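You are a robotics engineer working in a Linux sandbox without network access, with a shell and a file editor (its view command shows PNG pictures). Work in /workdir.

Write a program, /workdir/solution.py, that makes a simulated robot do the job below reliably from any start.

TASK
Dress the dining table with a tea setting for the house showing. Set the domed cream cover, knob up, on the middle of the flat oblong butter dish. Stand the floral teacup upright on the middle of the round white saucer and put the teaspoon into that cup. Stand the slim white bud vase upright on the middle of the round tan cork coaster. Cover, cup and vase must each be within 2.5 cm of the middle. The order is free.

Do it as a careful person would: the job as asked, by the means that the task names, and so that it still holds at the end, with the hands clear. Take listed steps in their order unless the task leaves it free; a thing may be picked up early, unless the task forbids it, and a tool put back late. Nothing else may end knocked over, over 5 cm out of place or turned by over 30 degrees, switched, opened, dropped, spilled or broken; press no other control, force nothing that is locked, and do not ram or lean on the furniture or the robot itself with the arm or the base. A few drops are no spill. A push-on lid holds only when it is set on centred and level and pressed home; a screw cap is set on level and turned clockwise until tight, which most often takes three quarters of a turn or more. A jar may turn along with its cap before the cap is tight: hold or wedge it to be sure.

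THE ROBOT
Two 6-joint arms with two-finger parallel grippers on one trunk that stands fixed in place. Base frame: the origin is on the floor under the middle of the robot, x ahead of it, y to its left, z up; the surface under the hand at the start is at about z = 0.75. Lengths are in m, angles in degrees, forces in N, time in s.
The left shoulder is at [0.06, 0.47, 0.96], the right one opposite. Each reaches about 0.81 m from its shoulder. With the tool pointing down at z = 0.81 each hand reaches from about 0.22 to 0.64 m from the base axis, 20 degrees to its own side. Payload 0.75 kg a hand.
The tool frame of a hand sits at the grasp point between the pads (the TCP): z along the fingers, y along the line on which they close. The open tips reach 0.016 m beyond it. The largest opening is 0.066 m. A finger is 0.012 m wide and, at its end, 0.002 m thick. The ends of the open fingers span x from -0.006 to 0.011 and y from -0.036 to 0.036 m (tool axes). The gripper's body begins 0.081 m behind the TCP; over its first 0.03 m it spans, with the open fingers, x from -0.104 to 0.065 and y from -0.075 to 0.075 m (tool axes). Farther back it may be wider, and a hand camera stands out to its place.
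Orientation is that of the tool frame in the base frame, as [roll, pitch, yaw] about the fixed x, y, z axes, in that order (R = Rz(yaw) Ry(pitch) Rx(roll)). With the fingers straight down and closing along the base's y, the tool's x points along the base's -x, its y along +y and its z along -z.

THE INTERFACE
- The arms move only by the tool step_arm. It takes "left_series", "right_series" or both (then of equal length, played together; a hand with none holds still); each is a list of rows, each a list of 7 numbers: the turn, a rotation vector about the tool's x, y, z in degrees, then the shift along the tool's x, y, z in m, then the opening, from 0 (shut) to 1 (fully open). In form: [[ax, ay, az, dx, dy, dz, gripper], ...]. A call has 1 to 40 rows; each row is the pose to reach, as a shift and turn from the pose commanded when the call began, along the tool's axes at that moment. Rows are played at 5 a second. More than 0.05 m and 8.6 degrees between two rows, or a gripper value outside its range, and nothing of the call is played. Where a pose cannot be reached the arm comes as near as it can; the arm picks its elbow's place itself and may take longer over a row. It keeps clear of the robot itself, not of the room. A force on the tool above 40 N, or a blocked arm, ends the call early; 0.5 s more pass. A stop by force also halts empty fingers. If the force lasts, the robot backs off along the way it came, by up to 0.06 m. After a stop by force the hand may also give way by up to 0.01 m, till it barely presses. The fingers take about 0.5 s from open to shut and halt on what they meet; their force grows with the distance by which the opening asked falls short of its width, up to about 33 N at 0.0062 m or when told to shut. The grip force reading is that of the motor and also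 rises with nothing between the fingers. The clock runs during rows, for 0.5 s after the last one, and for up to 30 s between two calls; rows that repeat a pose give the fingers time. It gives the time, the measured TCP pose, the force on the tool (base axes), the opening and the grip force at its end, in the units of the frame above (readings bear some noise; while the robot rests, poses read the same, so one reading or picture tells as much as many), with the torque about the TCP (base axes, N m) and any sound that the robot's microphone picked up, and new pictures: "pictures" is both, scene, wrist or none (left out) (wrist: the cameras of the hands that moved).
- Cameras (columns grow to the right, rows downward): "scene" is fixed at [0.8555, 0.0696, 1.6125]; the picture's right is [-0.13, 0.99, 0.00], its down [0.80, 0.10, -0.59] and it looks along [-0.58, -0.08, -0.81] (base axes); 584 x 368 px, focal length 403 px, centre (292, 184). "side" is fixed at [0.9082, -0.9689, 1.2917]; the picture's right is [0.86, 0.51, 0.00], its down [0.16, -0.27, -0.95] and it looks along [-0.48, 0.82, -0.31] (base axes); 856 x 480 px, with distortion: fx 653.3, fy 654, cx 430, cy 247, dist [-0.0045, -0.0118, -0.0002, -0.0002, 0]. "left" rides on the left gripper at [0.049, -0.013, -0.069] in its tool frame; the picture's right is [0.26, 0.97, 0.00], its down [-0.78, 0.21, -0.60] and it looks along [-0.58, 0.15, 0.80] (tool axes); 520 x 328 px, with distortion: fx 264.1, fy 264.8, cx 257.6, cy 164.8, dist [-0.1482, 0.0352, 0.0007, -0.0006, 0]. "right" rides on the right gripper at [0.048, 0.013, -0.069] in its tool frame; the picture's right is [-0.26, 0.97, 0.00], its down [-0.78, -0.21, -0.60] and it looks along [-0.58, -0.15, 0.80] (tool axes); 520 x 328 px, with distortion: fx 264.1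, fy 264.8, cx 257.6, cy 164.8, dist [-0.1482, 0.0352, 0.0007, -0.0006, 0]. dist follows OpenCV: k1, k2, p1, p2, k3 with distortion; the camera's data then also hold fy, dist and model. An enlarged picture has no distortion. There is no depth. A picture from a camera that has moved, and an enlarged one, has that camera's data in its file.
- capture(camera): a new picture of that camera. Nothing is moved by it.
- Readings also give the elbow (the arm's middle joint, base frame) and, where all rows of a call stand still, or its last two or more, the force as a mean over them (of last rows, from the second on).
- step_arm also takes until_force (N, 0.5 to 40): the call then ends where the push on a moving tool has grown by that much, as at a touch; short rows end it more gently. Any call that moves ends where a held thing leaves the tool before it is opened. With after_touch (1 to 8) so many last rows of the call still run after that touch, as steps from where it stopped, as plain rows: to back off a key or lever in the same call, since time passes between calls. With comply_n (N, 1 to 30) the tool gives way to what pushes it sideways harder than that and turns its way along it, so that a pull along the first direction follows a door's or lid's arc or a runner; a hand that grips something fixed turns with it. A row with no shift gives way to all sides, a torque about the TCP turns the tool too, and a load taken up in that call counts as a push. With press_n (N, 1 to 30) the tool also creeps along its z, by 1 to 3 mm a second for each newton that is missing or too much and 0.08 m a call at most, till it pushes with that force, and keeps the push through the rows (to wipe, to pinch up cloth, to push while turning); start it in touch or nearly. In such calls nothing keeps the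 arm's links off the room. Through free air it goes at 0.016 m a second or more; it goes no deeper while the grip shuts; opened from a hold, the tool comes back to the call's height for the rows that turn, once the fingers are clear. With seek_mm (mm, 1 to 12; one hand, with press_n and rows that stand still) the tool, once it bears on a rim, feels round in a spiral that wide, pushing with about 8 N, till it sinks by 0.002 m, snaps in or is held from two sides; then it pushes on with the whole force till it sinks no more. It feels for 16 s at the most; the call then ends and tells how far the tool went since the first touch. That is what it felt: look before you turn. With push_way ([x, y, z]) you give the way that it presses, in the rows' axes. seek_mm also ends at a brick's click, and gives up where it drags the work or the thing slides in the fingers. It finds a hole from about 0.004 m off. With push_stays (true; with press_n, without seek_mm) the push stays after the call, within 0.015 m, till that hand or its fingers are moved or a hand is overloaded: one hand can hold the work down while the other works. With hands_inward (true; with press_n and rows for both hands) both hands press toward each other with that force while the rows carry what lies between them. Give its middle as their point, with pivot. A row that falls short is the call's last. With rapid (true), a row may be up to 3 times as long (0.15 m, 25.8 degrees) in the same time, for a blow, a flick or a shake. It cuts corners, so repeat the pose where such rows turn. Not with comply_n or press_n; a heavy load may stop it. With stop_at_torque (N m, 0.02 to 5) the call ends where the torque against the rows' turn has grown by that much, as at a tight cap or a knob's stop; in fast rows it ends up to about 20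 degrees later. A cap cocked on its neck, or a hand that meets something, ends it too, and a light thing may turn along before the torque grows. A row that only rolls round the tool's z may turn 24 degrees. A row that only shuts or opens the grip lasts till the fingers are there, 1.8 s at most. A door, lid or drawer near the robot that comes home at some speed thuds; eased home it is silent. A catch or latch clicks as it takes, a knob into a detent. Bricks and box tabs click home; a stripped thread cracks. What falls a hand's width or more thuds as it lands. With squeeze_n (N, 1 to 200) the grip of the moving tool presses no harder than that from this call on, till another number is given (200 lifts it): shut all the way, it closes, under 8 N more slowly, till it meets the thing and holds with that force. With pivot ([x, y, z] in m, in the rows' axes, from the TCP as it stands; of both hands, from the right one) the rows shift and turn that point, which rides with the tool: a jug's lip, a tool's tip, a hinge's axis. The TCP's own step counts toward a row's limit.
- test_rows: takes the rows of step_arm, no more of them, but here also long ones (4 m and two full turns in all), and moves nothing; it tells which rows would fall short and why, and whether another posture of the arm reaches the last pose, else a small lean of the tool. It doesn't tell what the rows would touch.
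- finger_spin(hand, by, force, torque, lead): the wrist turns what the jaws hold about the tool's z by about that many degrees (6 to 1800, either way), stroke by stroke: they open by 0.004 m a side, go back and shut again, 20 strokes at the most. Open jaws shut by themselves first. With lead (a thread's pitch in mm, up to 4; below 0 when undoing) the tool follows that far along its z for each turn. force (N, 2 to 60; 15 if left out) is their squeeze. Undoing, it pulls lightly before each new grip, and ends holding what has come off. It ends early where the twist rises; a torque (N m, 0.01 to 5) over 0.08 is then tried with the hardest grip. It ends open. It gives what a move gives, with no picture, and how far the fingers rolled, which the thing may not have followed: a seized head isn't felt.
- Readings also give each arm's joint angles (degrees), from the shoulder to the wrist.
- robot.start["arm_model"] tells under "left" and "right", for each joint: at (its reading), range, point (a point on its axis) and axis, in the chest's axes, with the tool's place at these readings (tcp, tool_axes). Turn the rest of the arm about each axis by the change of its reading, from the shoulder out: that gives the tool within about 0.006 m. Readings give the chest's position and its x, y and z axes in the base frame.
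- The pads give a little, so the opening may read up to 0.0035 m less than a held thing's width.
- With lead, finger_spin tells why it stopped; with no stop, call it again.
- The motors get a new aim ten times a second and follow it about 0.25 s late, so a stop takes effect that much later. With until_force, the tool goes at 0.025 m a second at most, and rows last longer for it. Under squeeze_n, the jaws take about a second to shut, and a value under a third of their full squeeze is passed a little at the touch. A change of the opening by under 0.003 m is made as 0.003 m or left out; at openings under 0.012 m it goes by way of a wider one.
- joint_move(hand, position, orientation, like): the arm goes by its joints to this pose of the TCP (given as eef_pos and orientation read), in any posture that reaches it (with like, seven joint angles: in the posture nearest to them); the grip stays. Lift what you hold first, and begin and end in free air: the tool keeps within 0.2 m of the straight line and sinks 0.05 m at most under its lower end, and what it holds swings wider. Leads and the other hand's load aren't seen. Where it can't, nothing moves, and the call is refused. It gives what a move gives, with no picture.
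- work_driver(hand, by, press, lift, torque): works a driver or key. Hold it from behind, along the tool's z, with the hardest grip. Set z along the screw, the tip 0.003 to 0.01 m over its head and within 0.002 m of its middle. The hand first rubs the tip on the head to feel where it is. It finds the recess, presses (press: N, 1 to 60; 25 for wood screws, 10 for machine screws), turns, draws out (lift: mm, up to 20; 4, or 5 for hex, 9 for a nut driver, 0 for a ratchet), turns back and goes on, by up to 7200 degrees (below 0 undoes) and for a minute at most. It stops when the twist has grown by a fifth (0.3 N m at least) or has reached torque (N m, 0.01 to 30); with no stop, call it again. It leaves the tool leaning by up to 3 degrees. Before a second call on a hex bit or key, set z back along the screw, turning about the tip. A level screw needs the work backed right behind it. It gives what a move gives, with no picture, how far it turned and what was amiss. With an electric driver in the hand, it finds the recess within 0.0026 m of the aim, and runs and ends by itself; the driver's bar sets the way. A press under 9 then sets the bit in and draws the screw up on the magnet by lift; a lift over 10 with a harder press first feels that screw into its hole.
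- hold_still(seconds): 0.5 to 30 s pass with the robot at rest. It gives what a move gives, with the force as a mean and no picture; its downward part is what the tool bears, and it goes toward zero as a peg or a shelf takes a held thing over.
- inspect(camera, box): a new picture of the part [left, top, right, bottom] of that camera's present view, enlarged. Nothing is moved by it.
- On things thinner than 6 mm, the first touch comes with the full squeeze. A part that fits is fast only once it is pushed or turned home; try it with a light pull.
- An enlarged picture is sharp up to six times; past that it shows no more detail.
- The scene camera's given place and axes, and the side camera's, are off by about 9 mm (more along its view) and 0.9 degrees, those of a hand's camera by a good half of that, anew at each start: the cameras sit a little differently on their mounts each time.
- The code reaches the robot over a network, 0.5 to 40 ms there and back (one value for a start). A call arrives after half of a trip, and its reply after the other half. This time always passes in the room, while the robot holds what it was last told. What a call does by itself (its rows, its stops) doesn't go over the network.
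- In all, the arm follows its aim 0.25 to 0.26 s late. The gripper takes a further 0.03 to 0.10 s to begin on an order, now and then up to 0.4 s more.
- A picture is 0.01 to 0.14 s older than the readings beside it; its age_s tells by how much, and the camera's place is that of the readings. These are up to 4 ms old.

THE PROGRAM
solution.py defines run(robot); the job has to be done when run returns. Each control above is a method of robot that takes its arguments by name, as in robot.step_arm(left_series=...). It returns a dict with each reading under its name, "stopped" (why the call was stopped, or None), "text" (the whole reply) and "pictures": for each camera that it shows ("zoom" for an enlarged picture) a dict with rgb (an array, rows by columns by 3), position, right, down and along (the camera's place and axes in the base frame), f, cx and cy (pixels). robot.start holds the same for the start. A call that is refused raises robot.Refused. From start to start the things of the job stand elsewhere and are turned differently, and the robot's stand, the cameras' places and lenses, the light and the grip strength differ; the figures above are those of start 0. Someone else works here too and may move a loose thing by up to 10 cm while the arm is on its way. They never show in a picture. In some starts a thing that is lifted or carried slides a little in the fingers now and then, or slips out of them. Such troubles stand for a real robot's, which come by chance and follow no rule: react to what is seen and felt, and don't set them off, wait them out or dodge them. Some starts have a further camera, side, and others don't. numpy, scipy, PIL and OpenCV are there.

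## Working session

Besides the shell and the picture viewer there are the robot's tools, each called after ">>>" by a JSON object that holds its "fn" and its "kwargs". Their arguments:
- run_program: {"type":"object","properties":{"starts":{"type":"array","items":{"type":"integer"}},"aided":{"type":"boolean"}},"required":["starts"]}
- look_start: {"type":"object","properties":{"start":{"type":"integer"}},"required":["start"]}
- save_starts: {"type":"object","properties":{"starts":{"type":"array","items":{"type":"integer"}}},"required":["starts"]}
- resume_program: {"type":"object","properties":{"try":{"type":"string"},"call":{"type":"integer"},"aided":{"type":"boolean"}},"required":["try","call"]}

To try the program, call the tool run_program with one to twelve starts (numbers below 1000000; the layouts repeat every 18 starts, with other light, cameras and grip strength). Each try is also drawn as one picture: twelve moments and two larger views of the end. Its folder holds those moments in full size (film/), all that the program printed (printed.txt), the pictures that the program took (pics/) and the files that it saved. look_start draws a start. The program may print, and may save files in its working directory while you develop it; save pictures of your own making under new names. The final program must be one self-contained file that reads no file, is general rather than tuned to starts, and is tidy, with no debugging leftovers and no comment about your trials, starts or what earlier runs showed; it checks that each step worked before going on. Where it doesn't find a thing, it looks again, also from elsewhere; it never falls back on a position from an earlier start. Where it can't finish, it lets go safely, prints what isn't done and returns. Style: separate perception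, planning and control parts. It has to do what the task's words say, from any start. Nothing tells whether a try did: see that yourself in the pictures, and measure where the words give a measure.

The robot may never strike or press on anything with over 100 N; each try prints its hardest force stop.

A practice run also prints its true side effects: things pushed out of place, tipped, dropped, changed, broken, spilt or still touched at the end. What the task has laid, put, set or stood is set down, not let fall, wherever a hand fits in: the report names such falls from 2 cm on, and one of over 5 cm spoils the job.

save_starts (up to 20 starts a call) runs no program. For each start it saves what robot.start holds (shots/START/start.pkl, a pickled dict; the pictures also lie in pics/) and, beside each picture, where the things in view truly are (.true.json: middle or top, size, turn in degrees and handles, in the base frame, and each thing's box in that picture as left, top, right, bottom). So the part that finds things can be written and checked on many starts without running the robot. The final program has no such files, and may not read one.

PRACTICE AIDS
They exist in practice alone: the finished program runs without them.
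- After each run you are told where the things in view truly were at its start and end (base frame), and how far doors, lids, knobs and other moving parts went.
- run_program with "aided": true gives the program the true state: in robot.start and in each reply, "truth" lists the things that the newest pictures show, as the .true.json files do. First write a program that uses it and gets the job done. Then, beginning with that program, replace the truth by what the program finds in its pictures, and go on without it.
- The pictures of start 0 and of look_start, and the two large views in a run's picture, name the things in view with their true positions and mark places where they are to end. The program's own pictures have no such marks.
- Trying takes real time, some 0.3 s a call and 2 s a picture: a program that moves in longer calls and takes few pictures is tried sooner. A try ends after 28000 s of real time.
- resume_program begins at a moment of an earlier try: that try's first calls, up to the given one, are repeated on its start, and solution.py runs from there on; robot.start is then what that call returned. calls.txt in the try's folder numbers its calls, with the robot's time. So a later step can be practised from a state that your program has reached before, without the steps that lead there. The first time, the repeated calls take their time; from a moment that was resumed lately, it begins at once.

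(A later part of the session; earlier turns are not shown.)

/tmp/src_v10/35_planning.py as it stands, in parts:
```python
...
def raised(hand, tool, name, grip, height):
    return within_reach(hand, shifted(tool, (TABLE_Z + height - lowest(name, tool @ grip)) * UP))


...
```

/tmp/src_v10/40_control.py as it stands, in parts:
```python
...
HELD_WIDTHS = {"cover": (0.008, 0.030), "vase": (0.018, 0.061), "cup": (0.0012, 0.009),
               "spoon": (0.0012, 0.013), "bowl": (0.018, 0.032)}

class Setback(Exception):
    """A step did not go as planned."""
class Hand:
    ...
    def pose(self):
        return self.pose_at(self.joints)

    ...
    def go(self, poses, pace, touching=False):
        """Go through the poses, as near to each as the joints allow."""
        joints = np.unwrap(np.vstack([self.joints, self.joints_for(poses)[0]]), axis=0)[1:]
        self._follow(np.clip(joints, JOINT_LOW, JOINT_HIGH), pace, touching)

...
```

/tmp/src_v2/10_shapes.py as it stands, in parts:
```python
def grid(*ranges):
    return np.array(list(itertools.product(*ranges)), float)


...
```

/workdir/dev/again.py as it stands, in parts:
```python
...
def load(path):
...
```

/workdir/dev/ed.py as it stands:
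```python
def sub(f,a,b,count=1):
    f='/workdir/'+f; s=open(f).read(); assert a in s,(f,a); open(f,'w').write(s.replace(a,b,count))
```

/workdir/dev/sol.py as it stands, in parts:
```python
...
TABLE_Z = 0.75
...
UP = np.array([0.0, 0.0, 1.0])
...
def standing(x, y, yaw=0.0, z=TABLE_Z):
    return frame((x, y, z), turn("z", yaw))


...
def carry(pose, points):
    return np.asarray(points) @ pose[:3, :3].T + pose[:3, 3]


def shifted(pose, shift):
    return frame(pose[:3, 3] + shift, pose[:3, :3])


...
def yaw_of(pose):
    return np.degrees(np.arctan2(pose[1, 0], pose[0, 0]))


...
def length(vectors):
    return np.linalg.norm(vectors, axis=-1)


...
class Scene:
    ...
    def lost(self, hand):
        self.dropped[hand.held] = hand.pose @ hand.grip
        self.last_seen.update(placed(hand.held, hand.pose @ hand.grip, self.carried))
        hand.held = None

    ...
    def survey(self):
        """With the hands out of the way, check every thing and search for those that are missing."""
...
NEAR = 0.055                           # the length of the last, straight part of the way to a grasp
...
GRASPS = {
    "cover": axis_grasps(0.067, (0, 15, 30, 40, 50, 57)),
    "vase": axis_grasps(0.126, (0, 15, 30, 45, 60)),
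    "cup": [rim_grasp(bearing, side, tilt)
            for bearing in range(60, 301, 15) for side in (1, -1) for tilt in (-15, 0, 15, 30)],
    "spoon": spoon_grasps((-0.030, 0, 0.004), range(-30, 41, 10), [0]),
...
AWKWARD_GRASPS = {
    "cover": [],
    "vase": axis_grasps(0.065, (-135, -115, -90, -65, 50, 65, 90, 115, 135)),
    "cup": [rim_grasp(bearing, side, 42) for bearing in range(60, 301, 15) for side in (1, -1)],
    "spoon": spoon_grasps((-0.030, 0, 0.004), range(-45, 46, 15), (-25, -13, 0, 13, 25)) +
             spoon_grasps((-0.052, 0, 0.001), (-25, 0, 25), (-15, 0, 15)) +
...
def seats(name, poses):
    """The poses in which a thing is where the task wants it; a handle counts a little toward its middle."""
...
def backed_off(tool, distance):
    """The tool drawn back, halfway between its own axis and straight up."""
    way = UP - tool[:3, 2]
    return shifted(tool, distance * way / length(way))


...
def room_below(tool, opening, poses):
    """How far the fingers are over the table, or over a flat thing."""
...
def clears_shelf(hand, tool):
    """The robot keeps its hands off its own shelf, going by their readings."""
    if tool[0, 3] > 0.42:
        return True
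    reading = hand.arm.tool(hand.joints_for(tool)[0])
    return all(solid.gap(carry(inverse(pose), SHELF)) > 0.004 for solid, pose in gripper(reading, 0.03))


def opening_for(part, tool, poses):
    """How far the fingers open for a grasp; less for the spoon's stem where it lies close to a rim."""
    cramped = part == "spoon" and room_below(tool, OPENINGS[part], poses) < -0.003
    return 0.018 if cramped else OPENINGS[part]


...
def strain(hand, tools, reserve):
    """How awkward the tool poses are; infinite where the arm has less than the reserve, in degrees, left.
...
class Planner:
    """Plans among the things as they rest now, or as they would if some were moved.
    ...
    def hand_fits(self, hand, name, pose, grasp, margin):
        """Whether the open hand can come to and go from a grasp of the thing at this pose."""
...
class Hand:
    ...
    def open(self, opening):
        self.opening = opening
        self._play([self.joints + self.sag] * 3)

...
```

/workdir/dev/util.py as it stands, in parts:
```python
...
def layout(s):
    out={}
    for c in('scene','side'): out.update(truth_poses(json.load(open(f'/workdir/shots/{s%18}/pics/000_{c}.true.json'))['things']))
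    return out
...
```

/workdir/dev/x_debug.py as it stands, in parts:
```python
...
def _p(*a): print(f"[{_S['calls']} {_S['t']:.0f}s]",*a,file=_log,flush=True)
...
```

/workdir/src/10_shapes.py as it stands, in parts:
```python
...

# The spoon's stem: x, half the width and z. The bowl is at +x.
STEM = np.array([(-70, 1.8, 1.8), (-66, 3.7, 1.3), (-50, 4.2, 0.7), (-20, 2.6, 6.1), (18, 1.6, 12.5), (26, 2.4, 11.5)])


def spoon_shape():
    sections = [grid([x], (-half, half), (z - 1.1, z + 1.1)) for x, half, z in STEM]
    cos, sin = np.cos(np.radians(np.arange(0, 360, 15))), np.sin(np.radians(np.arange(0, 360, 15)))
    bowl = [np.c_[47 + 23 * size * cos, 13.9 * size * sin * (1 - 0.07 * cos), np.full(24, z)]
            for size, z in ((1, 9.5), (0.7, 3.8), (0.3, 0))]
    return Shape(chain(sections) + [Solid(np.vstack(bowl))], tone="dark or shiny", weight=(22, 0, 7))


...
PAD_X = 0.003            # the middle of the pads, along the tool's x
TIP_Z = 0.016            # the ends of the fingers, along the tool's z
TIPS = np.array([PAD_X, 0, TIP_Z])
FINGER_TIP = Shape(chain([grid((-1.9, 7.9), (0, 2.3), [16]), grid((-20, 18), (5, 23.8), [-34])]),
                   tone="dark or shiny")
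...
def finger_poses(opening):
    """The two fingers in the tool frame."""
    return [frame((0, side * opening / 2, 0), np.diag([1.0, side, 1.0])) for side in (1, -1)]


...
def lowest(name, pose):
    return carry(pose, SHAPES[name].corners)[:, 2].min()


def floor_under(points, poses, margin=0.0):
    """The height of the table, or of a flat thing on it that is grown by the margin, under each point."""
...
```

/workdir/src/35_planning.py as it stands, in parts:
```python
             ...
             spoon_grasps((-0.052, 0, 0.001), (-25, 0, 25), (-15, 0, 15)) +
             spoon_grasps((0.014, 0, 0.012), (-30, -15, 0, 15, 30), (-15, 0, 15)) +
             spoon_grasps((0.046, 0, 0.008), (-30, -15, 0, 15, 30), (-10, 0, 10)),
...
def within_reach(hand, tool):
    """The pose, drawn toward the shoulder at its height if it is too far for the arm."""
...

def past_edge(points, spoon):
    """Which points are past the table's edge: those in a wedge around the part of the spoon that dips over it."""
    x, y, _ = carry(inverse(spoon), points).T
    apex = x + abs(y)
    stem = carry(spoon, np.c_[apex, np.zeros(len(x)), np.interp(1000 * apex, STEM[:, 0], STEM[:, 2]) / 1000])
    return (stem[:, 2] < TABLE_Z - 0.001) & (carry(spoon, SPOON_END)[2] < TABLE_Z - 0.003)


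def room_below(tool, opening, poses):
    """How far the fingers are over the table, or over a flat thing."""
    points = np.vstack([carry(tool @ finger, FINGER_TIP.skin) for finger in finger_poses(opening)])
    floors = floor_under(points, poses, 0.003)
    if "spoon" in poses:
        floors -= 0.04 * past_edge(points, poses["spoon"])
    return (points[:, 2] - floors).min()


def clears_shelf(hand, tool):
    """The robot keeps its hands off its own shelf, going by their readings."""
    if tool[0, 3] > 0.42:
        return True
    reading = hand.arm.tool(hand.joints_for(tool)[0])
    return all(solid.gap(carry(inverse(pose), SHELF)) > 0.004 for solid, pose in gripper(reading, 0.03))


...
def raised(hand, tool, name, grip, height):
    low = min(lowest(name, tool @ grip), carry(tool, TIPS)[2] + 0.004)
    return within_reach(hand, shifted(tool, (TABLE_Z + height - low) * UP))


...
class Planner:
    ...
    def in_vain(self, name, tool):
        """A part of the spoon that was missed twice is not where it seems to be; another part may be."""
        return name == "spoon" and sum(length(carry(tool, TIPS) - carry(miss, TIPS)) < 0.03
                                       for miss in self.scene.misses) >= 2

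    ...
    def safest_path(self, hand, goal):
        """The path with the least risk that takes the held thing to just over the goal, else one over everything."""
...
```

```bash
cd /workdir/dev && export OMP_NUM_THREADS=1 && cat > t_why.py <<'EOF'
from again import *
import collections
sc,d,args=load(sys.argv[1]); sc.poses.pop('spoon',None); sc.refuted['spoon']=[]; sc.table_points=sc.table_points[sc.table_points[:,0]>0.275]; sc.survey()
P=sc.poses['spoon']; pl=Planner(sc,7,7,True); pickle.dump(sc.poses,open('/tmp/poses.pkl','wb'))
G=np.array(GRASPS['spoon']+AWKWARD_GRASPS['spoon'])
for hand in sc.hands.values():
    st=strain(hand,P@G,7)
    for g,s in zip(G,st):
        x=carry(g,TIPS)[0]
        if x<0 and np.isfinite(s):
            tool=P@g; op=opening_for('spoon',tool,sc.poses)
            if tool[2,2]<0 and (x<-0.04 or room_below(tool,op,sc.poses)>-0.006):
                print(hand.side,'x %.0f'%(x*1e3),'z axis',np.round(tool[:3,2]*100),'strain %.1f'%s,'open',op,'room %.1f'%(room_below(tool,op,sc.poses)*1e3),'shelf',clears_shelf(hand,tool),clears_shelf(hand,backed_off(tool,NEAR)),'fits',pl.hand_fits(hand,'spoon',P,g,0.012),'seat %.1f'%strain(hand,seats('spoon',sc.poses)@g,7).min())
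EOF
python3 t_why.py ../runs/043_start227/state09.pkl
```

```text
left x -30 z axis [ 46.  -4. -88.] strain 0.9 open 0.018 room -5.6 shelf False False fits False seat 0.5
left x -30 z axis [ 61.  -6. -79.] strain 1.6 open 0.018 room -4.1 shelf False False fits False seat 0.2
left x -30 z axis [ 74.  -8. -67.] strain 2.6 open 0.032 room -3.0 shelf False False fits False seat 0.0
left x -30 z axis [ 61.  -6. -79.] strain 1.4 open 0.018 room -4.1 shelf False False fits False seat 0.2
left x -30 z axis [ 46.  -4. -88.] strain 0.9 open 0.018 room -5.6 shelf False False fits False seat 0.5
left x -30 z axis [ 58. -26. -77.] strain 2.0 open 0.018 room -5.6 shelf False False fits False seat 0.3
left x -30 z axis [ 61.  -6. -79.] strain 1.6 open 0.018 room -4.1 shelf False False fits False seat 0.2
left x -30 z axis [ 77. -25. -59.] strain 3.8 open 0.018 room 0.0 shelf False False fits False seat 0.1
left x -30 z axis [ 79.  -9. -61.] strain 3.1 open 0.032 room -2.4 shelf False False fits False seat 0.0
left x -30 z axis [ 81.   6. -58.] strain 3.0 open 0.018 room -0.9 shelf False False fits False seat 0.1
left x -30 z axis [ 81.   6. -58.] strain 2.8 open 0.018 room -1.5 shelf False False fits False seat 0.1
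left x -30 z axis [ 79.  -9. -61.] strain 2.7 open 0.032 room -2.4 shelf False False fits False seat 0.0
left x -30 z axis [ 77. -25. -59.] strain 3.0 open 0.018 room -0.7 shelf False False fits False seat 0.1
left x -30 z axis [ 74. -39. -55.] strain 3.5 open 0.018 room -5.7 shelf False False fits False seat 0.3
left x -30 z axis [ 61.  -6. -79.] strain 1.4 open 0.018 room -4.1 shelf False False fits False seat 0.2
left x -30 z axis [ 58. -26. -77.] strain 1.6 open 0.018 room -5.6 shelf False False fits False seat 0.3
left x -52 z axis [-33. -16. -93.] strain 0.4 open 0.018 room 1.2 shelf False True fits False seat 4.6
left x -52 z axis [-29.   7. -95.] strain 2.9 open 0.032 room -1.2 shelf True True fits False seat 4.4
left x -52 z axis [ 10. -25. -96.] strain 0.2 open 0.018 room 5.1 shelf False True fits False seat 1.9
left x -52 z axis [ 14.   1. -99.] strain 0.1 open 0.032 room 9.5 shelf False False fits False seat 1.8
left x -52 z axis [ 17.  27. -95.] strain 10.4 open 0.018 room 3.6 shelf False False fits False seat 1.9
left x -52 z axis [ 50. -28. -82.] strain 1.7 open 0.032 room 7.4 shelf False False fits False seat 0.4
left x -52 z axis [ 54.  -5. -84.] strain 1.2 open 0.032 room 26.7 shelf False False fits False seat 0.3
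left x -52 z axis [ 57.  18. -80.] strain 1.4 open 0.032 room 5.5 shelf False False fits False seat 0.4
left x -52 z axis [ 57.  18. -80.] strain 1.4 open 0.032 room 10.0 shelf False False fits False seat 0.5
left x -52 z axis [ 54.  -5. -84.] strain 1.1 open 0.032 room 26.7 shelf False False fits False seat 0.3
left x -52 z axis [ 50. -28. -82.] strain 1.3 open 0.032 room 12.2 shelf False False fits False seat 0.5
left x -52 z axis [ 17.  27. -95.] strain 7.6 open 0.032 room 1.2 shelf False False fits False seat 2.2
left x -52 z axis [ 14.   1. -99.] strain 0.4 open 0.032 room 9.0 shelf False False fits False seat 2.1
left x -52 z axis [ 10. -25. -96.] strain 0.6 open 0.032 room 3.0 shelf False False fits False seat 2.2
left x -52 z axis [-29.   7. -95.] strain 2.1 open 0.032 room -0.5 shelf True True fits False seat 4.8
left x -52 z axis [-33. -16. -93.] strain 1.3 open 0.018 room 2.2 shelf True True fits False seat 4.9
right x -30 z axis [ 46.  -4. -88.] strain 1.1 open 0.018 room -5.6 shelf False True fits False seat 1.0
right x -30 z axis [ 61.  -6. -79.] strain 1.9 open 0.018 room -4.1 shelf False False fits False seat 4.3
right x -30 z axis [ 74.  -8. -67.] strain 2.9 open 0.032 room -3.0 shelf False False fits False seat 0.0
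right x -30 z axis [ 61.  -6. -79.] strain 1.4 open 0.018 room -4.1 shelf False False fits False seat 2.7
right x -30 z axis [ 46.  -4. -88.] strain 0.8 open 0.018 room -5.6 shelf False False fits False seat 0.5
right x -30 z axis [-53.  10. -85.] strain 1.6 open 0.018 room -5.2 shelf True True fits False seat 7.1
right x -30 z axis [ 58. -26. -77.] strain 1.7 open 0.018 room -5.6 shelf False False fits False seat 0.3
right x -30 z axis [ 61.  -6. -79.] strain 1.9 open 0.018 room -4.1 shelf False False fits False seat 4.3
right x -30 z axis [ 74. -39. -55.] strain 3.1 open 0.018 room -5.7 shelf False False fits False seat 0.3
right x -30 z axis [ 77. -25. -59.] strain 3.1 open 0.018 room 0.0 shelf False False fits False seat 0.1
right x -30 z axis [ 79.  -9. -61.] strain 3.4 open 0.032 room -2.4 shelf False False fits False seat 0.0
right x -30 z axis [ 81.   6. -58.] strain 4.2 open 0.018 room -0.9 shelf False False fits False seat 0.1
right x -30 z axis [ 81.   6. -58.] strain 3.0 open 0.018 room -1.5 shelf False False fits False seat 0.1
right x -30 z axis [ 79.  -9. -61.] strain 2.7 open 0.032 room -2.4 shelf False False fits False seat 0.4
right x -30 z axis [ 77. -25. -59.] strain 2.7 open 0.018 room -0.7 shelf False False fits False seat 0.1
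right x -30 z axis [ 74. -39. -55.] strain 2.9 open 0.018 room -5.7 shelf False False fits False seat 0.3
right x -30 z axis [ 61.  -6. -79.] strain 1.4 open 0.018 room -4.1 shelf False False fits False seat 2.7
right x -30 z axis [ 58. -26. -77.] strain 1.5 open 0.018 room -5.6 shelf False False fits False seat 0.3
right x -30 z axis [-60.  11. -80.] strain 2.0 open 0.018 room -5.6 shelf True True fits False seat 8.2
right x -52 z axis [-33. -16. -93.] strain 0.4 open 0.018 room 1.2 shelf True True fits False seat 4.7
right x -52 z axis [-29.   7. -95.] strain 0.3 open 0.032 room -1.2 shelf True True fits False seat 4.5
right x -52 z axis [-26.  30. -92.] strain 0.6 open 0.018 room -0.1 shelf False True fits False seat 4.7
right x -52 z axis [ 10. -25. -96.] strain 0.3 open 0.018 room 5.1 shelf False True fits False seat 2.1
right x -52 z axis [ 14.   1. -99.] strain 0.1 open 0.032 room 9.5 shelf False True fits False seat 2.0
right x -52 z axis [ 17.  27. -95.] strain 1.7 open 0.018 room 3.6 shelf False True fits False seat 2.0
right x -52 z axis [ 50. -28. -82.] strain 1.4 open 0.032 room 7.4 shelf False False fits False seat 0.5
right x -52 z axis [ 54.  -5. -84.] strain 1.5 open 0.032 room 26.7 shelf False False fits False seat 4.7
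right x -52 z axis [ 57.  18. -80.] strain 2.5 open 0.032 room 5.5 shelf False False fits False seat 0.5
right x -52 z axis [ 57.  18. -80.] strain 1.5 open 0.032 room 10.0 shelf False False fits False seat 0.5
right x -52 z axis [ 54.  -5. -84.] strain 1.1 open 0.032 room 26.7 shelf False False fits False seat 4.6
right x -52 z axis [ 50. -28. -82.] strain 1.2 open 0.032 room 12.2 shelf False False fits False seat 0.4
right x -52 z axis [ 17.  27. -95.] strain 1.9 open 0.032 room 1.2 shelf False False fits False seat 2.1
right x -52 z axis [ 14.   1. -99.] strain 0.2 open 0.032 room 9.0 shelf False True fits False seat 1.9
right x -52 z axis [ 10. -25. -96.] strain 0.4 open 0.032 room 3.0 shelf False True fits False seat 2.1
right x -52 z axis [-26.  30. -92.] strain 1.6 open 0.018 room 0.8 shelf True True fits True seat 5.0
right x -52 z axis [-29.   7. -95.] strain 0.8 open 0.032 room -0.5 shelf True True fits False seat 4.9
right x -52 z axis [-33. -16. -93.] strain 0.7 open 0.018 room 2.2 shelf True True fits False seat 5.0
```

```bash
cd /workdir && export OMP_NUM_THREADS=1 && cat > /tmp/e.py <<'EOF'
import sys; sys.path.insert(0,'/workdir/dev')
from ed import sub
sub('src/10_shapes.py','''# The spoon's stem: x, half the width and z. The bowl is at +x.
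STEM = np.array([(-70, 1.8, 1.8), (-66, 3.7, 1.3), (-50, 4.2, 0.7), (-20, 2.6, 6.1), (18, 1.6, 12.5), (26, 2.4, 11.5)])


def spoon_shape():
    sections = [grid([x], (-half, half), (z - 1.1, z + 1.1)) for x, half, z in STEM]
''','''def spoon_shape():
    """The bowl is at +x."""
    stem = [(-70, 1.8, 1.8), (-66, 3.7, 1.3), (-50, 4.2, 0.7), (-20, 2.6, 6.1), (18, 1.6, 12.5), (26, 2.4, 11.5)]
    sections = [grid([x], (-half, half), (z - 1.1, z + 1.1)) for x, half, z in stem]
''')
sub('src/10_shapes.py','''TIPS = np.array([PAD_X, 0, TIP_Z])
''','')
s=open('src/35_planning.py').read()
a,b=s.index('def past_edge('),s.index('def clears_shelf(')
s=s[:a]+'''def room_below(tool, opening, poses):
    """How far the fingers are over the table, or over a flat thing."""
    points = np.vstack([carry(tool @ finger, FINGER_TIP.skin) for finger in finger_poses(opening)])
    return (points[:, 2] - floor_under(points, poses, 0.003)).min()


'''+s[b:]
open('src/35_planning.py','w').write(s)
sub('src/35_planning.py','''    low = min(lowest(name, tool @ grip), carry(tool, TIPS)[2] + 0.004)
    return within_reach(hand, shifted(tool, (TABLE_Z + height - low) * UP))
''','''    return within_reach(hand, shifted(tool, (TABLE_Z + height - lowest(name, tool @ grip)) * UP))
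''')
sub('src/35_planning.py','''        return name == "spoon" and sum(length(carry(tool, TIPS) - carry(miss, TIPS)) < 0.03
''','''        tips = (PAD_X, 0, TIP_Z)
        return name == "spoon" and sum(length(carry(tool, tips) - carry(miss, tips)) < 0.03
''')
sub('src/35_planning.py','(0.014, 0, 0.012), (-30, -15, 0, 15, 30), (-15, 0, 15))','(0.014, 0, 0.012), (-30, -15, 0, 15, 30), (-7, 0, 7))')
sub('src/40_control.py','"spoon": (0.0012, 0.013)','"spoon": (0.0008, 0.013)')
EOF
python3 /tmp/e.py && diff -r src /tmp/src_v10 | head -150; cat > dev/x_edge.py <<'EOF'
# ---------------------------------------------------------------- leave the spoon at the table's edge (dev only)
_E={}; _bring=bring
def bring(scene,hand,intended):
    if hand.held=='spoon' and not _E:
        _E['done']=1; rng=np.random.default_rng(int(abs(hand.pose[0,3])*1e7)); s=scene.poses['saucer']
        x,y,yaw=rng.uniform(0.276,0.292),s[1,3]-rng.uniform(0.072,0.095),rng.uniform(-20,25)
        hand.go(Planner(scene).safest_path(hand,standing(x,y,yaw,TABLE_Z-0.003)),0.6)
        _S['busy']=[]; _p('DROPPED spoon at',x,y,yaw); hand.open(0.032); scene.lost(hand); raise Setback('own drop of the spoon')
    return _bring(scene,hand,intended)
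EOF
python3 dev/build.py x_debug x_edge; cd dev; python3 - <<'EOF'
from util import *
for s in range(18): L=layout(s); print(s,'saucer',L['saucer'][:2,3].round(3),'spoon',L['spoon'][:2,3].round(2),round(yaw_of(L['spoon'])))
EOF
FRESH=1 python3 t_edge.py ../runs/043_start227/state{05,09}.pkl ../runs/031_start16/state43.pkl
```

```text
diff -r src/10_shapes.py /tmp/src_v10/10_shapes.py
133c133
< SPOON_END, SPOON_BOWL, SPOON_TIP = np.array([(-0.070, 0, 0.002), (0.047, 0, 0.005), (0.070, 0, 0.009)])
---
> SPOON_BOWL, SPOON_TIP = np.array([0.047, 0, 0.005]), np.array([0.070, 0, 0.009])
diff -r src/25_scene.py /tmp/src_v10/25_scene.py
28,29c28,31
< def laid_on_top(name, pose, poses):
<     """The pose in which a thing comes to rest here from above, tipped by the flat things that it lies on."""
---
> def settled(name, pose, poses):
>     """The pose in which a thing comes to rest from this one, tipped by the flat things that it lies on."""
>     if name == "spoon" and in_cup(pose, poses):
>         return pose
43,69d44
< def bowl_height(spoon):
<     return carry(spoon, SHAPES["spoon"].solids[-1].corners)[:, 2].min() - TABLE_Z
< 
< 
< def lies_low(spoon, poses):
<     """Whether the spoon lies on nothing but the table; it may reach a little under a rim."""
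<     return (bowl_height(spoon) < 0.003 and carry(spoon, SPOON_END)[2] < TABLE_Z + 0.006 and
<             floor_under(carry(spoon, SHAPES["spoon"].corners), poses, -0.012).max() == TABLE_Z)
< 
< 
< def dipped(spoon, degrees):
<     """The spoon with its bowl on the table and its handle lowered, as over the table's edge."""
<     pose = frame(rotation=turn("yz", (-degrees, yaw_of(spoon)))) @ RESTS["spoon"][int(spoon[2, 2] < 0)]
<     x, y, _ = carry(spoon, SPOON_BOWL) - carry(pose, SPOON_BOWL)
<     return shifted(pose, (x, y, -bowl_height(pose)))
< 
< 
< def settled(name, pose, poses):
<     """The pose in which a thing comes to rest from this one."""
<     if name == "spoon" and in_cup(pose, poses):
<         return pose
<     if name == "spoon" and lies_low(pose, poses):
<         dip = np.degrees(np.arcsin(pose[2, 0]) - np.arcsin(dipped(pose, 0)[2, 0]))
<         return dipped(pose, dip if dip > 2.5 else 0)
<     return laid_on_top(name, pose, poses)
< 
< 
141d115
<         self.misses = []                                  # tool poses at which the fingers shut on nothing
286,290c260,261
<             rise = difference(laid_on_top(name, pose, others), pose)[2]
<             poses.append(laid_on_top(name, shifted(pose, rise * sight / max(sight[2], 0.1)), others))
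<             if name == "spoon" and name in self.handled and lies_low(pose, others):
<                 under_rim, near_edge = rise > 0.001, inset(carry(pose, SPOON_END), self.table_points) < -0.02
<                 poses += [dipped(pose, degrees) for degrees in [0] * int(under_rim) + [7, 16] * int(near_edge)]
---
>             rise = difference(settled(name, pose, others), pose)[2]
>             poses.append(shifted(pose, rise * sight / max(sight[2], 0.1)))
397,398c368
<         footprints = [carry(pose, 0.8 * SHAPES[name].corners)[:, :2] for name, pose in self.poses.items()
<                       if name not in self.dropped]
---
>         footprints = [carry(pose, 0.8 * SHAPES[name].corners)[:, :2] for name, pose in self.poses.items()]
diff -r src/35_planning.py /tmp/src_v10/35_planning.py
61d60
<              spoon_grasps((0.014, 0, 0.012), (-30, -15, 0, 15, 30), (-7, 0, 7)) +
68c67
<     return "bowl" if name == "spoon" and grasp[0, 3] > 0.03 else name
---
>     return "bowl" if name == "spoon" and grasp[0, 3] > 0.025 else name
215,220d213
<     def in_vain(self, name, tool):
<         """A part of the spoon that was missed twice is not where it seems to be; another part may be."""
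<         tips = (PAD_X, 0, TIP_Z)
<         return name == "spoon" and sum(length(carry(tool, tips) - carry(miss, tips)) < 0.03
<                                        for miss in self.scene.misses) >= 2
< 
228c221
<         if not within.all() or abs(np.diff(joints, axis=0)).max() > 0.6 or self.in_vain(name, tool):
---
>         if not within.all() or abs(np.diff(joints, axis=0)).max() > 0.6:
diff -r src/40_control.py /tmp/src_v10/40_control.py
9c9
<                "spoon": (0.0008, 0.013), "bowl": (0.018, 0.032)}
---
>                "spoon": (0.0012, 0.013), "bowl": (0.018, 0.032)}
diff -r src/50_task.py /tmp/src_v10/50_task.py
82d81
<         scene.misses.append(hand.pose)
142,146c141,144
< def put_away(scene, hand, intended):
<     """Take the held thing to its stopover, or else to where it came from, and set it down as it hangs."""
<     name, planner = hand.held, Planner(scene)
<     stopover = is_stopover(name, intended) and planner.has_room(name, intended, 0.005)
<     hand.go(planner.safest_path(hand, intended if stopover else scene.last_seen[name]), 0.6)
---
> def put_back(scene, hand):
>     """Take the held thing to where it came from, and set it down as it hangs."""
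>     name = hand.held
>     hand.go(Planner(scene).safest_path(hand, scene.last_seen[name]), 0.6)
154c152
<     """Set the held thing down at its goal or, failing that, on the table. The hand ends empty."""
---
>     """Set the held thing down at its goal or, failing that, where it came from. The hand ends empty."""
167c165
<                 put_away(scene, hand, intended)
---
>                 put_back(scene, hand)
0 saucer [0.39  0.047] spoon [ 0.34 -0.06] 5
1 saucer [0.418 0.019] spoon [ 0.34 -0.12] -178
2 saucer [0.35  0.001] spoon [ 0.34 -0.23] -85
3 saucer [0.378 0.059] spoon [ 0.37 -0.05] 0
4 saucer [0.36  0.097] spoon [ 0.38 -0.05] 180
5 saucer [0.327 0.008] spoon [ 0.37 -0.15] 0
6 saucer [ 0.432 -0.145] spoon [ 0.29 -0.18] 96
7 saucer [ 0.363 -0.024] spoon [ 0.35 -0.16] -178
8 saucer [ 0.366 -0.019] spoon [ 0.39 -0.15] -172
9 saucer [ 0.44  -0.012] spoon [ 0.32 -0.17] 109
10 saucer [0.366 0.062] spoon [ 0.35 -0.11] -148
11 saucer [0.338 0.027] spoon [ 0.42 -0.1 ] 0
12 saucer [0.39  0.156] spoon [0.33 0.04] -179
13 saucer [0.434 0.002] spoon [ 0.33 -0.21] 71
14 saucer [0.351 0.06 ] spoon [ 0.33 -0.05] 0
15 saucer [0.359 0.133] spoon [ 0.38 -0.02] -23
16 saucer [0.339 0.06 ] spoon [ 0.32 -0.05] 0
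17 saucer [ 0.34  -0.072] spoon [ 0.46 -0.19] -85
043_start227/state05.pkl survey true yaw -7.0 tilt 19 -> [ 0.3 -0.9  1.1] yaw -8 tilt 7 ev [0.42, 0.79, 0.76] plan (7, 7, True) right grasp x 17 tilt 7 open 0.018 via 17s
043_start227/state09.pkl survey true yaw -7.0 tilt 19 -> [ 0.4 -0.  -0.5] yaw -8 tilt 8 ev [0.42, 0.88, 0.81, 0.48] plan (7, 7, True) right grasp x 17 tilt 12 open 0.018 via 24s
/031_start16/state43.pkl survey true yaw 20.0 tilt 10 -> [ 0.   1.3 -0.1] yaw 20 tilt 6 ev [0.48, 0.91, 0.69, 0.57] plan (7, 7, True) right grasp x 17 tilt 9 open 0.032 via 24s
```

>>> {"fn": "run_program", "kwargs": {"starts": [11,29,47,16,52,106,5,14], "aided": true}}

```text
start 11: the program ran to its end; ended at 1160 s after 427 calls; force stops 0; side effects: teaspoon on the floor; picture: runs/045_start11/film.png
truly, at the start (base frame, m): butter dish lid middle [0.562, 0.286, 0.787], turned 90.0 degrees; butter dish top [0.59, -0.02, 0.756], turned 90.0 degrees; floral teacup middle [0.332, 0.23, 0.783], turned 0.0 degrees; saucer top [0.338, 0.027, 0.755], turned 65.0 degrees; teaspoon middle [0.42, -0.1, 0.757], turned 0.0 degrees; bud vase middle [0.508, -0.289, 0.825], turned 77.0 degrees; coaster top [0.379, -0.3, 0.756], turned -12.0 degrees; gold-rimmed saucer middle [0.338, 0.027, 0.759], turned 65.0 degrees; coaster middle [0.379, -0.3, 0.753], turned -12.0 degrees; butter dish middle [0.59, -0.02, 0.758], turned 90.0 degrees
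truly, at the end (base frame, m): butter dish lid middle [0.592, -0.02, 0.794], turned 90.0 degrees; floral teacup middle [0.345, 0.034, 0.788], turned 57.0 degrees; saucer top [0.338, 0.027, 0.755], turned 65.0 degrees; bud vase middle [0.38, -0.299, 0.831], turned 79.0 degrees; coaster top [0.379, -0.3, 0.756], turned -12.0 degrees; coaster middle [0.379, -0.3, 0.753], turned -12.0 degrees
own drop of the spoon
done: set the cover on the butter dish
done: stand the cup on the saucer
NOT done: put the spoon into the cup
done: stand the vase on the coaster
end: cover 2 cup 5 spoon 28 vase 1
looks 51 cpu 1025

start 29: the program ran to its end; ended at 1175 s after 404 calls; force stops 0; side effects: teaspoon on the floor; picture: runs/045_start29/film.png
truly, at the start (base frame, m): butter dish lid middle [0.562, 0.286, 0.787], turned 90.0 degrees; butter dish top [0.59, -0.02, 0.756], turned 90.0 degrees; floral teacup middle [0.332, 0.23, 0.783], turned 0.0 degrees; saucer top [0.338, 0.027, 0.755], turned 65.0 degrees; teaspoon middle [0.42, -0.1, 0.757], turned 0.0 degrees; bud vase middle [0.508, -0.289, 0.825], turned 77.0 degrees; coaster top [0.379, -0.3, 0.756], turned -12.0 degrees; coaster middle [0.379, -0.3, 0.753], turned -12.0 degrees; gold-rimmed saucer middle [0.338, 0.027, 0.759], turned 65.0 degrees; butter dish middle [0.59, -0.02, 0.758], turned 90.0 degrees
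truly, at the end (base frame, m): butter dish lid middle [0.594, -0.021, 0.794], turned 89.0 degrees; floral teacup middle [0.349, 0.031, 0.788], turned 28.0 degrees; saucer top [0.338, 0.027, 0.755], turned 65.0 degrees; bud vase middle [0.377, -0.3, 0.831], turned 74.0 degrees; coaster top [0.379, -0.3, 0.756], turned -12.0 degrees; coaster middle [0.379, -0.3, 0.753], turned -12.0 degrees
own drop of the spoon
done: set the cover on the butter dish
done: stand the cup on the saucer
NOT done: put the spoon into the cup
done: stand the vase on the coaster
end: cover 4 cup 3 spoon 633 vase 2
looks 51 cpu 1010

start 47: the program ran to its end; ended at 1163 s after 397 calls; force stops 0; side effects: teaspoon on the floor; picture: runs/045_start47/film.png
truly, at the start (base frame, m): butter dish lid middle [0.562, 0.286, 0.787], turned 90.0 degrees; butter dish top [0.59, -0.02, 0.756], turned 90.0 degrees; floral teacup middle [0.332, 0.23, 0.783], turned 0.0 degrees; saucer top [0.338, 0.027, 0.755], turned 65.0 degrees; teaspoon middle [0.42, -0.1, 0.757], turned 0.0 degrees; bud vase middle [0.508, -0.289, 0.825], turned 77.0 degrees; coaster top [0.379, -0.3, 0.756], turned -12.0 degrees; gold-rimmed saucer middle [0.338, 0.027, 0.759], turned 65.0 degrees; coaster middle [0.379, -0.3, 0.753], turned -12.0 degrees; butter dish middle [0.59, -0.02, 0.758], turned 90.0 degrees
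truly, at the end (base frame, m): butter dish lid middle [0.592, -0.022, 0.794], turned 89.0 degrees; floral teacup middle [0.348, 0.032, 0.788], turned 27.0 degrees; saucer top [0.338, 0.027, 0.755], turned 65.0 degrees; bud vase middle [0.379, -0.3, 0.831], turned 76.0 degrees; coaster top [0.379, -0.3, 0.756], turned -12.0 degrees; coaster middle [0.379, -0.3, 0.753], turned -12.0 degrees
the left arm did not finish a move: stopped in row 11 (left hand): the held thing left the tool; the commanded pose is now the measured one
the cover has slipped from the fingers
own drop of the spoon
done: set the cover on the butter dish
done: stand the cup on the saucer
NOT done: put the spoon into the cup
done: stand the vase on the coaster
end: cover 3 cup 3 spoon 211 vase 0
looks 56 cpu 998

start 16: the program ran to its end; ended at 481 s after 224 calls; force stops 0; side effects: none; picture: runs/045_start16/film.png
truly, at the start (base frame, m): butter dish lid middle [0.525, 0.286, 0.787], turned 90.0 degrees; butter dish top [0.532, 0.003, 0.756], turned 95.0 degrees; floral teacup middle [0.314, 0.343, 0.783], turned 0.0 degrees; saucer top [0.339, 0.06, 0.755], turned 0.0 degrees; teaspoon middle [0.319, -0.05, 0.757], turned 0.0 degrees; bud vase middle [0.496, -0.257, 0.825], turned -82.0 degrees; coaster top [0.347, -0.217, 0.756], turned 33.0 degrees; gold-rimmed saucer middle [0.339, 0.06, 0.759], turned 0.0 degrees; coaster middle [0.347, -0.217, 0.753], turned 33.0 degrees; butter dish middle [0.532, 0.003, 0.758], turned 95.0 degrees
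truly, at the end (base frame, m): butter dish lid middle [0.535, 0.003, 0.794], turned 94.0 degrees; floral teacup middle [0.35, 0.061, 0.788], turned -2.0 degrees; saucer top [0.339, 0.06, 0.755], turned 0.0 degrees; teaspoon middle [0.304, 0.065, 0.812], turned 0.0 degrees; bud vase middle [0.347, -0.217, 0.831], turned -85.0 degrees; coaster top [0.347, -0.217, 0.756], turned 33.0 degrees; coaster middle [0.347, -0.217, 0.753], turned 33.0 degrees
own drop of the spoon
done: set the cover on the butter dish
done: stand the cup on the saucer
done: put the spoon into the cup
done: stand the vase on the coaster
end: cover 3 cup 4 spoon 46 vase 0
looks 46 cpu 183

start 52: the program ran to its end; ended at 1109 s after 359 calls; force stops 0; side effects: teaspoon on the floor; picture: runs/045_start52/film.png
truly, at the start (base frame, m): butter dish lid middle [0.525, 0.286, 0.787], turned 90.0 degrees; butter dish top [0.532, 0.003, 0.756], turned 95.0 degrees; floral teacup middle [0.314, 0.343, 0.783], turned 0.0 degrees; saucer top [0.339, 0.06, 0.755], turned 0.0 degrees; teaspoon middle [0.319, -0.05, 0.757], turned 0.0 degrees; bud vase middle [0.496, -0.257, 0.825], turned -82.0 degrees; coaster top [0.347, -0.217, 0.756], turned 33.0 degrees; gold-rimmed saucer middle [0.339, 0.06, 0.759], turned 0.0 degrees; coaster middle [0.347, -0.217, 0.753], turned 33.0 degrees; butter dish middle [0.532, 0.003, 0.758], turned 95.0 degrees
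truly, at the end (base frame, m): butter dish lid middle [0.536, 0.005, 0.794], turned 95.0 degrees; floral teacup middle [0.334, 0.054, 0.788], turned -132.0 degrees; saucer top [0.339, 0.06, 0.755], turned 0.0 degrees; bud vase middle [0.347, -0.217, 0.831], turned -82.0 degrees; coaster top [0.347, -0.217, 0.756], turned 33.0 degrees; coaster middle [0.347, -0.217, 0.753], turned 33.0 degrees
own drop of the spoon
done: set the cover on the butter dish
done: stand the cup on the saucer
NOT done: put the spoon into the cup
done: stand the vase on the coaster
end: cover 4 cup 7 spoon 151 vase 0
looks 51 cpu 1003

start 106: the program ran to its end; ended at 584 s after 278 calls; force stops 0; side effects: none; picture: runs/045_start106/film.png
truly, at the start (base frame, m): butter dish lid middle [0.525, 0.286, 0.787], turned 90.0 degrees; butter dish top [0.532, 0.003, 0.756], turned 95.0 degrees; floral teacup middle [0.314, 0.343, 0.783], turned 0.0 degrees; saucer top [0.339, 0.06, 0.755], turned 0.0 degrees; teaspoon middle [0.319, -0.05, 0.757], turned 0.0 degrees; bud vase middle [0.496, -0.257, 0.825], turned -82.0 degrees; coaster top [0.347, -0.217, 0.756], turned 33.0 degrees; gold-rimmed saucer middle [0.339, 0.06, 0.759], turned 0.0 degrees; coaster middle [0.347, -0.217, 0.753], turned 33.0 degrees; butter dish middle [0.532, 0.003, 0.758], turned 95.0 degrees
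truly, at the end (base frame, m): butter dish lid middle [0.534, 0.003, 0.794], turned 95.0 degrees; floral teacup middle [0.348, 0.059, 0.788], turned -1.0 degrees; saucer top [0.339, 0.06, 0.755], turned 0.0 degrees; teaspoon middle [0.332, 0.089, 0.81], turned -88.0 degrees; bud vase middle [0.347, -0.217, 0.831], turned -83.0 degrees; coaster top [0.347, -0.217, 0.756], turned 33.0 degrees; coaster middle [0.347, -0.217, 0.753], turned 33.0 degrees
the table has changed on the way to the cup
own drop of the spoon
done: set the cover on the butter dish
done: stand the cup on the saucer
done: put the spoon into the cup
done: stand the vase on the coaster
end: cover 2 cup 5 spoon 34 vase 0
looks 50 cpu 287

start 5: the program ran to its end; ended at 605 s after 315 calls; force stops 1, the hardest at 40 N; side effects: none; picture: runs/045_start5/film.png
truly, at the start (base frame, m): butter dish lid middle [0.537, 0.227, 0.787], turned 90.0 degrees; butter dish top [0.568, -0.087, 0.756], turned 98.0 degrees; floral teacup middle [0.378, 0.209, 0.783], turned 0.0 degrees; saucer top [0.327, 0.008, 0.755], turned 141.0 degrees; teaspoon middle [0.37, -0.152, 0.757], turned 0.0 degrees; bud vase middle [0.519, -0.273, 0.825], turned 120.0 degrees; coaster top [0.311, -0.293, 0.756], turned -179.0 degrees; gold-rimmed saucer middle [0.327, 0.008, 0.759], turned 141.0 degrees; coaster middle [0.311, -0.293, 0.753], turned -179.0 degrees; butter dish middle [0.568, -0.087, 0.758], turned 98.0 degrees
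truly, at the end (base frame, m): butter dish lid middle [0.57, -0.084, 0.794], turned 99.0 degrees; floral teacup middle [0.338, 0.007, 0.788], turned -10.0 degrees; saucer top [0.327, 0.008, 0.755], turned 141.0 degrees; teaspoon middle [0.294, -0.094, 0.757], turned 16.0 degrees; bud vase middle [0.311, -0.293, 0.831], turned 124.0 degrees; coaster top [0.311, -0.293, 0.756], turned -179.0 degrees; coaster middle [0.311, -0.293, 0.753], turned -179.0 degrees
the right arm did not finish a move: stopped in row 3 (right hand): the force on the tool passed its limit at 40 N (the readings are from after the stop); the commanded pose is now the measured one
own drop of the spoon
the table has changed on the way to the spoon
done: set the cover on the butter dish
done: stand the cup on the saucer
NOT done: put the spoon into the cup
done: stand the vase on the coaster
end: cover 4 cup 3 spoon 110 vase 0
looks 53 cpu 240

start 14: the program ran to its end; ended at 1218 s after 445 calls; force stops 0; side effects: teaspoon is still touched; picture: runs/045_start14/film.png
truly, at the start (base frame, m): butter dish lid middle [0.586, 0.293, 0.787], turned 90.0 degrees; butter dish top [0.562, 0.066, 0.756], turned -170.0 degrees; floral teacup middle [0.316, 0.194, 0.783], turned 0.0 degrees; saucer top [0.351, 0.06, 0.755], turned 0.0 degrees; teaspoon middle [0.331, -0.05, 0.757], turned 0.0 degrees; bud vase middle [0.544, -0.121, 0.825], turned -72.0 degrees; coaster top [0.389, -0.206, 0.756], turned 128.0 degrees; gold-rimmed saucer middle [0.351, 0.06, 0.759], turned 0.0 degrees; coaster middle [0.389, -0.206, 0.753], turned 128.0 degrees; butter dish middle [0.562, 0.066, 0.758], turned -170.0 degrees
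truly, at the end (base frame, m): butter dish lid middle [0.563, 0.065, 0.794], turned 9.0 degrees; floral teacup middle [0.357, 0.07, 0.788], turned 60.0 degrees; saucer top [0.351, 0.06, 0.755], turned 0.0 degrees; teaspoon middle [0.179, -0.039, 0.099], turned -36.0 degrees; bud vase middle [0.389, -0.205, 0.831], turned -77.0 degrees; coaster top [0.389, -0.206, 0.756], turned 128.0 degrees; coaster middle [0.389, -0.206, 0.753], turned 128.0 degrees
the table has changed on the way to the cup
own drop of the spoon
done: set the cover on the butter dish
done: stand the cup on the saucer
NOT done: put the spoon into the cup
done: stand the vase on the coaster
end: cover 1 cup 3 spoon 209 vase 1
looks 54 cpu 1024
```

```bash
cd /workdir && for s in 11 29 47 52 14 16 106; do echo "== $s"; grep -A400 'DROPPED spoon' runs/045_start$s/log.txt | grep 'DROPPED\|MOVED spoon\|plan spoon [lr]\|shut\|SETBACK\|aside' | cut -c1-170 | head -14; done
```

```text
== 11
[100 194s] DROPPED spoon at 0.2835705936806061 -0.04897387781809353 -3.6584319099982316
[101 195s] MOVED spoon [0.281, -0.05, 0.781] -> [0.248, -0.065, 0.571] yaw -4.0 111.0 tilt 84
[102 199s] MOVED spoon [0.248, -0.065, 0.571] -> [0.364, 0.055, 0.007] yaw 111.0 -133.0 tilt 18
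[145 316s] shut width 27.8 z 881.4 tips 115.4 sag [ 0.1  0.6 -0.1 -0.7 -0.2  0.3] cpu 0.0
[213 432s] aside cup left goal [450. 150. 750.] tilt 10 q [-47.  34.  57.   8.  71. -19.] cpu 2.3
[227 548s] shut width 3.6 z 815.5 tips 49.4 sag [-0.   0.2  0.2 -0.2 -0.4  0.1] cpu 0.0
[291 689s] shut width 3.6 z 809.6 tips 43.5 sag [-0.   0.2  0.2  0.2 -0.3 -0. ] cpu 0.0
== 29
[96 191s] DROPPED spoon at 0.2801549059362228 -0.06102061394652404 0.3945954428496279
[97 193s] MOVED spoon [0.272, -0.063, 0.777] -> [0.463, -0.156, 0.117] yaw 1.0 119.0 tilt 124
[98 196s] MOVED spoon [0.463, -0.156, 0.117] -> [0.862, -0.339, 0.008] yaw 119.0 87.0 tilt 176
[140 317s] shut width 27.9 z 881.0 tips 115.0 sag [ 0.   0.8  0.  -0.4 -0.1  0.1] cpu 0.0
[201 445s] aside cup left goal [525. 225. 750.] tilt 10 q [-35.  30.  51.   8.  75. -22.] cpu 2.5
[220 560s] shut width 3.4 z 813.9 tips 47.9 sag [-0.1  0.9  0.4 -0.1 -0.4 -0.2] cpu 0.0
[278 704s] shut width 2.3 z 808.2 tips 42.2 sag [ 0.   0.7  0.5  0.4 -0.1 -0.2] cpu 0.0
== 47
[133 255s] DROPPED spoon at 0.28234601725441133 -0.061501955894414 5.895466747723635
[134 256s] MOVED spoon [0.28, -0.057, 0.782] -> [0.282, -0.115, 0.083] yaw 6.0 156.0 tilt 120
[135 260s] MOVED spoon [0.282, -0.115, 0.083] -> [0.352, -0.179, 0.007] yaw 156.0 115.0 tilt 18
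[165 367s] shut width 28.2 z 879.7 tips 113.7 sag [ 0.   0.5 -0.  -0.6  0.1  0.1] cpu 0.0
[217 481s] aside cup left goal [525. 225. 750.] tilt 10 q [-34.  30.  50.   8.  75. -21.] cpu 2.5
[239 597s] shut width 3.3 z 815.8 tips 49.8 sag [-0.   0.3 -0.2 -0.8 -0.2  0.2] cpu 0.0
[295 734s] shut width 2.4 z 809.7 tips 43.7 sag [ 0.   0.  -0.2 -0.2  0.   0.1] cpu 0.0
== 52
[93 185s] DROPPED spoon at 0.2764675684676596 -0.03298264473512796 14.907273383432944
[94 186s] MOVED spoon [0.279, -0.033, 0.789] -> [0.338, -0.095, 0.037] yaw 15.0 170.0 tilt 124
[95 189s] MOVED spoon [0.338, -0.095, 0.037] -> [0.384, -0.089, 0.007] yaw 170.0 144.0 tilt 13
[126 300s] shut width 28.3 z 880.4 tips 114.4 sag [ 0.3  0.3  0.1 -0.8 -0.2  0.5] cpu 0.0
[177 416s] aside cup right goal [ 475. -175.  750.] tilt 10 q [42. 30. 51. -6. 74. 29.] cpu 2.5
[199 535s] shut width 2.3 z 815.3 tips 49.3 sag [-0.1  0.9  0.3  0.2 -0.2 -0. ] cpu 0.0
[247 664s] shut width 2.6 z 808.2 tips 42.2 sag [ 0.   0.5  0.5 -0.6 -0.4  0.2] cpu 0.0
== 14
[124 232s] DROPPED spoon at 0.28423638876526364 -0.02407394558659834 -7.601071413792411
[125 233s] MOVED spoon [0.277, -0.031, 0.791] -> [0.179, -0.039, 0.099] yaw -8.0 -36.0 tilt 66
[165 360s] shut width 28.1 z 881.0 tips 113.5 sag [ 0.   1.3  0.2 -0.5 -0.2  0. ] cpu 0.0
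[227 485s] aside cup left goal [525. 225. 750.] tilt 10 q [-35.  34.  58.   5.  67.  -7.] cpu 2.0
[243 602s] shut width 3.7 z 814.9 tips 48.8 sag [-0.1  1.1 -0.5 -1.  -0.1  0.4] cpu 0.0
[309 752s] shut width 4.1 z 809.2 tips 43.1 sag [-0.1  1.8 -0.3 -1.  -0.2  0.5] cpu 0.0
== 16
[101 203s] DROPPED spoon at 0.28682131695146906 -0.012246711270806482 -7.254696763224613
[102 204s] MOVED spoon [0.289, -0.014, 0.779] -> [0.277, -0.022, 0.751] yaw -6.0 -26.0 tilt 16
[125 264s] shut width 28.3 z 881.1 tips 115.0 sag [ 0.1  0.2 -0.3 -0.6  0.   0.4] cpu 0.0
[149 296s] plan spoon left goal [475. 175. 750.] tilt 0 q [-31.  27.  53.  -3.  62. -35.] cpu 5.0
[166 365s] shut width 27.2 z 770.2 tips 1.5 sag [-0.   0.3 -0.  -0.5 -0.3  0.1] cpu 0.0
[167 367s] MOVED spoon [0.277, -0.023, 0.751] -> [0.276, -0.02, 0.778] yaw -28.0 -28.0 tilt 17
[168 369s] MOVED spoon [0.276, -0.02, 0.778] -> [0.276, -0.022, 0.786] yaw -28.0 -28.0 tilt 17
[190 402s] plan spoon left goal [297.  75. 809.] tilt 34 q [-51.  31.  53. -21.  96. -35.] cpu 0.1
[204 438s] shut width 7.0 z 765.1 tips -2.0 sag [-0.   0.2 -0.  -0.2 -0.1  0.1] cpu 0.0
[205 440s] MOVED spoon [0.479, 0.174, 0.757] -> [0.478, 0.175, 0.771] yaw 0.0 0.0 tilt 5
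== 106
[115 224s] DROPPED spoon at 0.2833492119967006 -0.02118149277882691 5.002523293949146
[116 225s] MOVED spoon [0.289, -0.018, 0.779] -> [0.271, -0.02, 0.749] yaw 5.0 -10.0 tilt 12
[155 352s] shut width 28.3 z 881.1 tips 115.1 sag [ 0.2  0.4 -0.3 -0.9  0.2  0.4] cpu 0.0
[187 408s] plan spoon right goal [375. -75. 750.] tilt 17 q [41. 35. 69. 24. 55. 57.] cpu 3.6
[214 475s] shut width 4.2 z 766.7 tips 0.5 sag [ 0.1  0.2  0.   0.2  0.1 -0.2] cpu 0.0
[215 476s] MOVED spoon [0.271, -0.018, 0.749] -> [0.268, -0.025, 0.749] yaw -10.0 -9.0 tilt 11
[216 479s] MOVED spoon [0.268, -0.025, 0.749] -> [0.267, -0.026, 0.791] yaw -9.0 -9.0 tilt 11
[236 506s] plan spoon right goal [328.  98. 810.] tilt 35 q [ 59.  32.  53.  31.  40. -50.] cpu 0.2
[254 538s] shut width 6.6 z 767.1 tips 1.0 sag [ 0.1  0.7  0.1 -0.1  0.1  0.1] cpu 0.0
[255 540s] MOVED spoon [0.383, -0.074, 0.757] -> [0.383, -0.075, 0.778] yaw -30.0 -30.0 tilt 5
```

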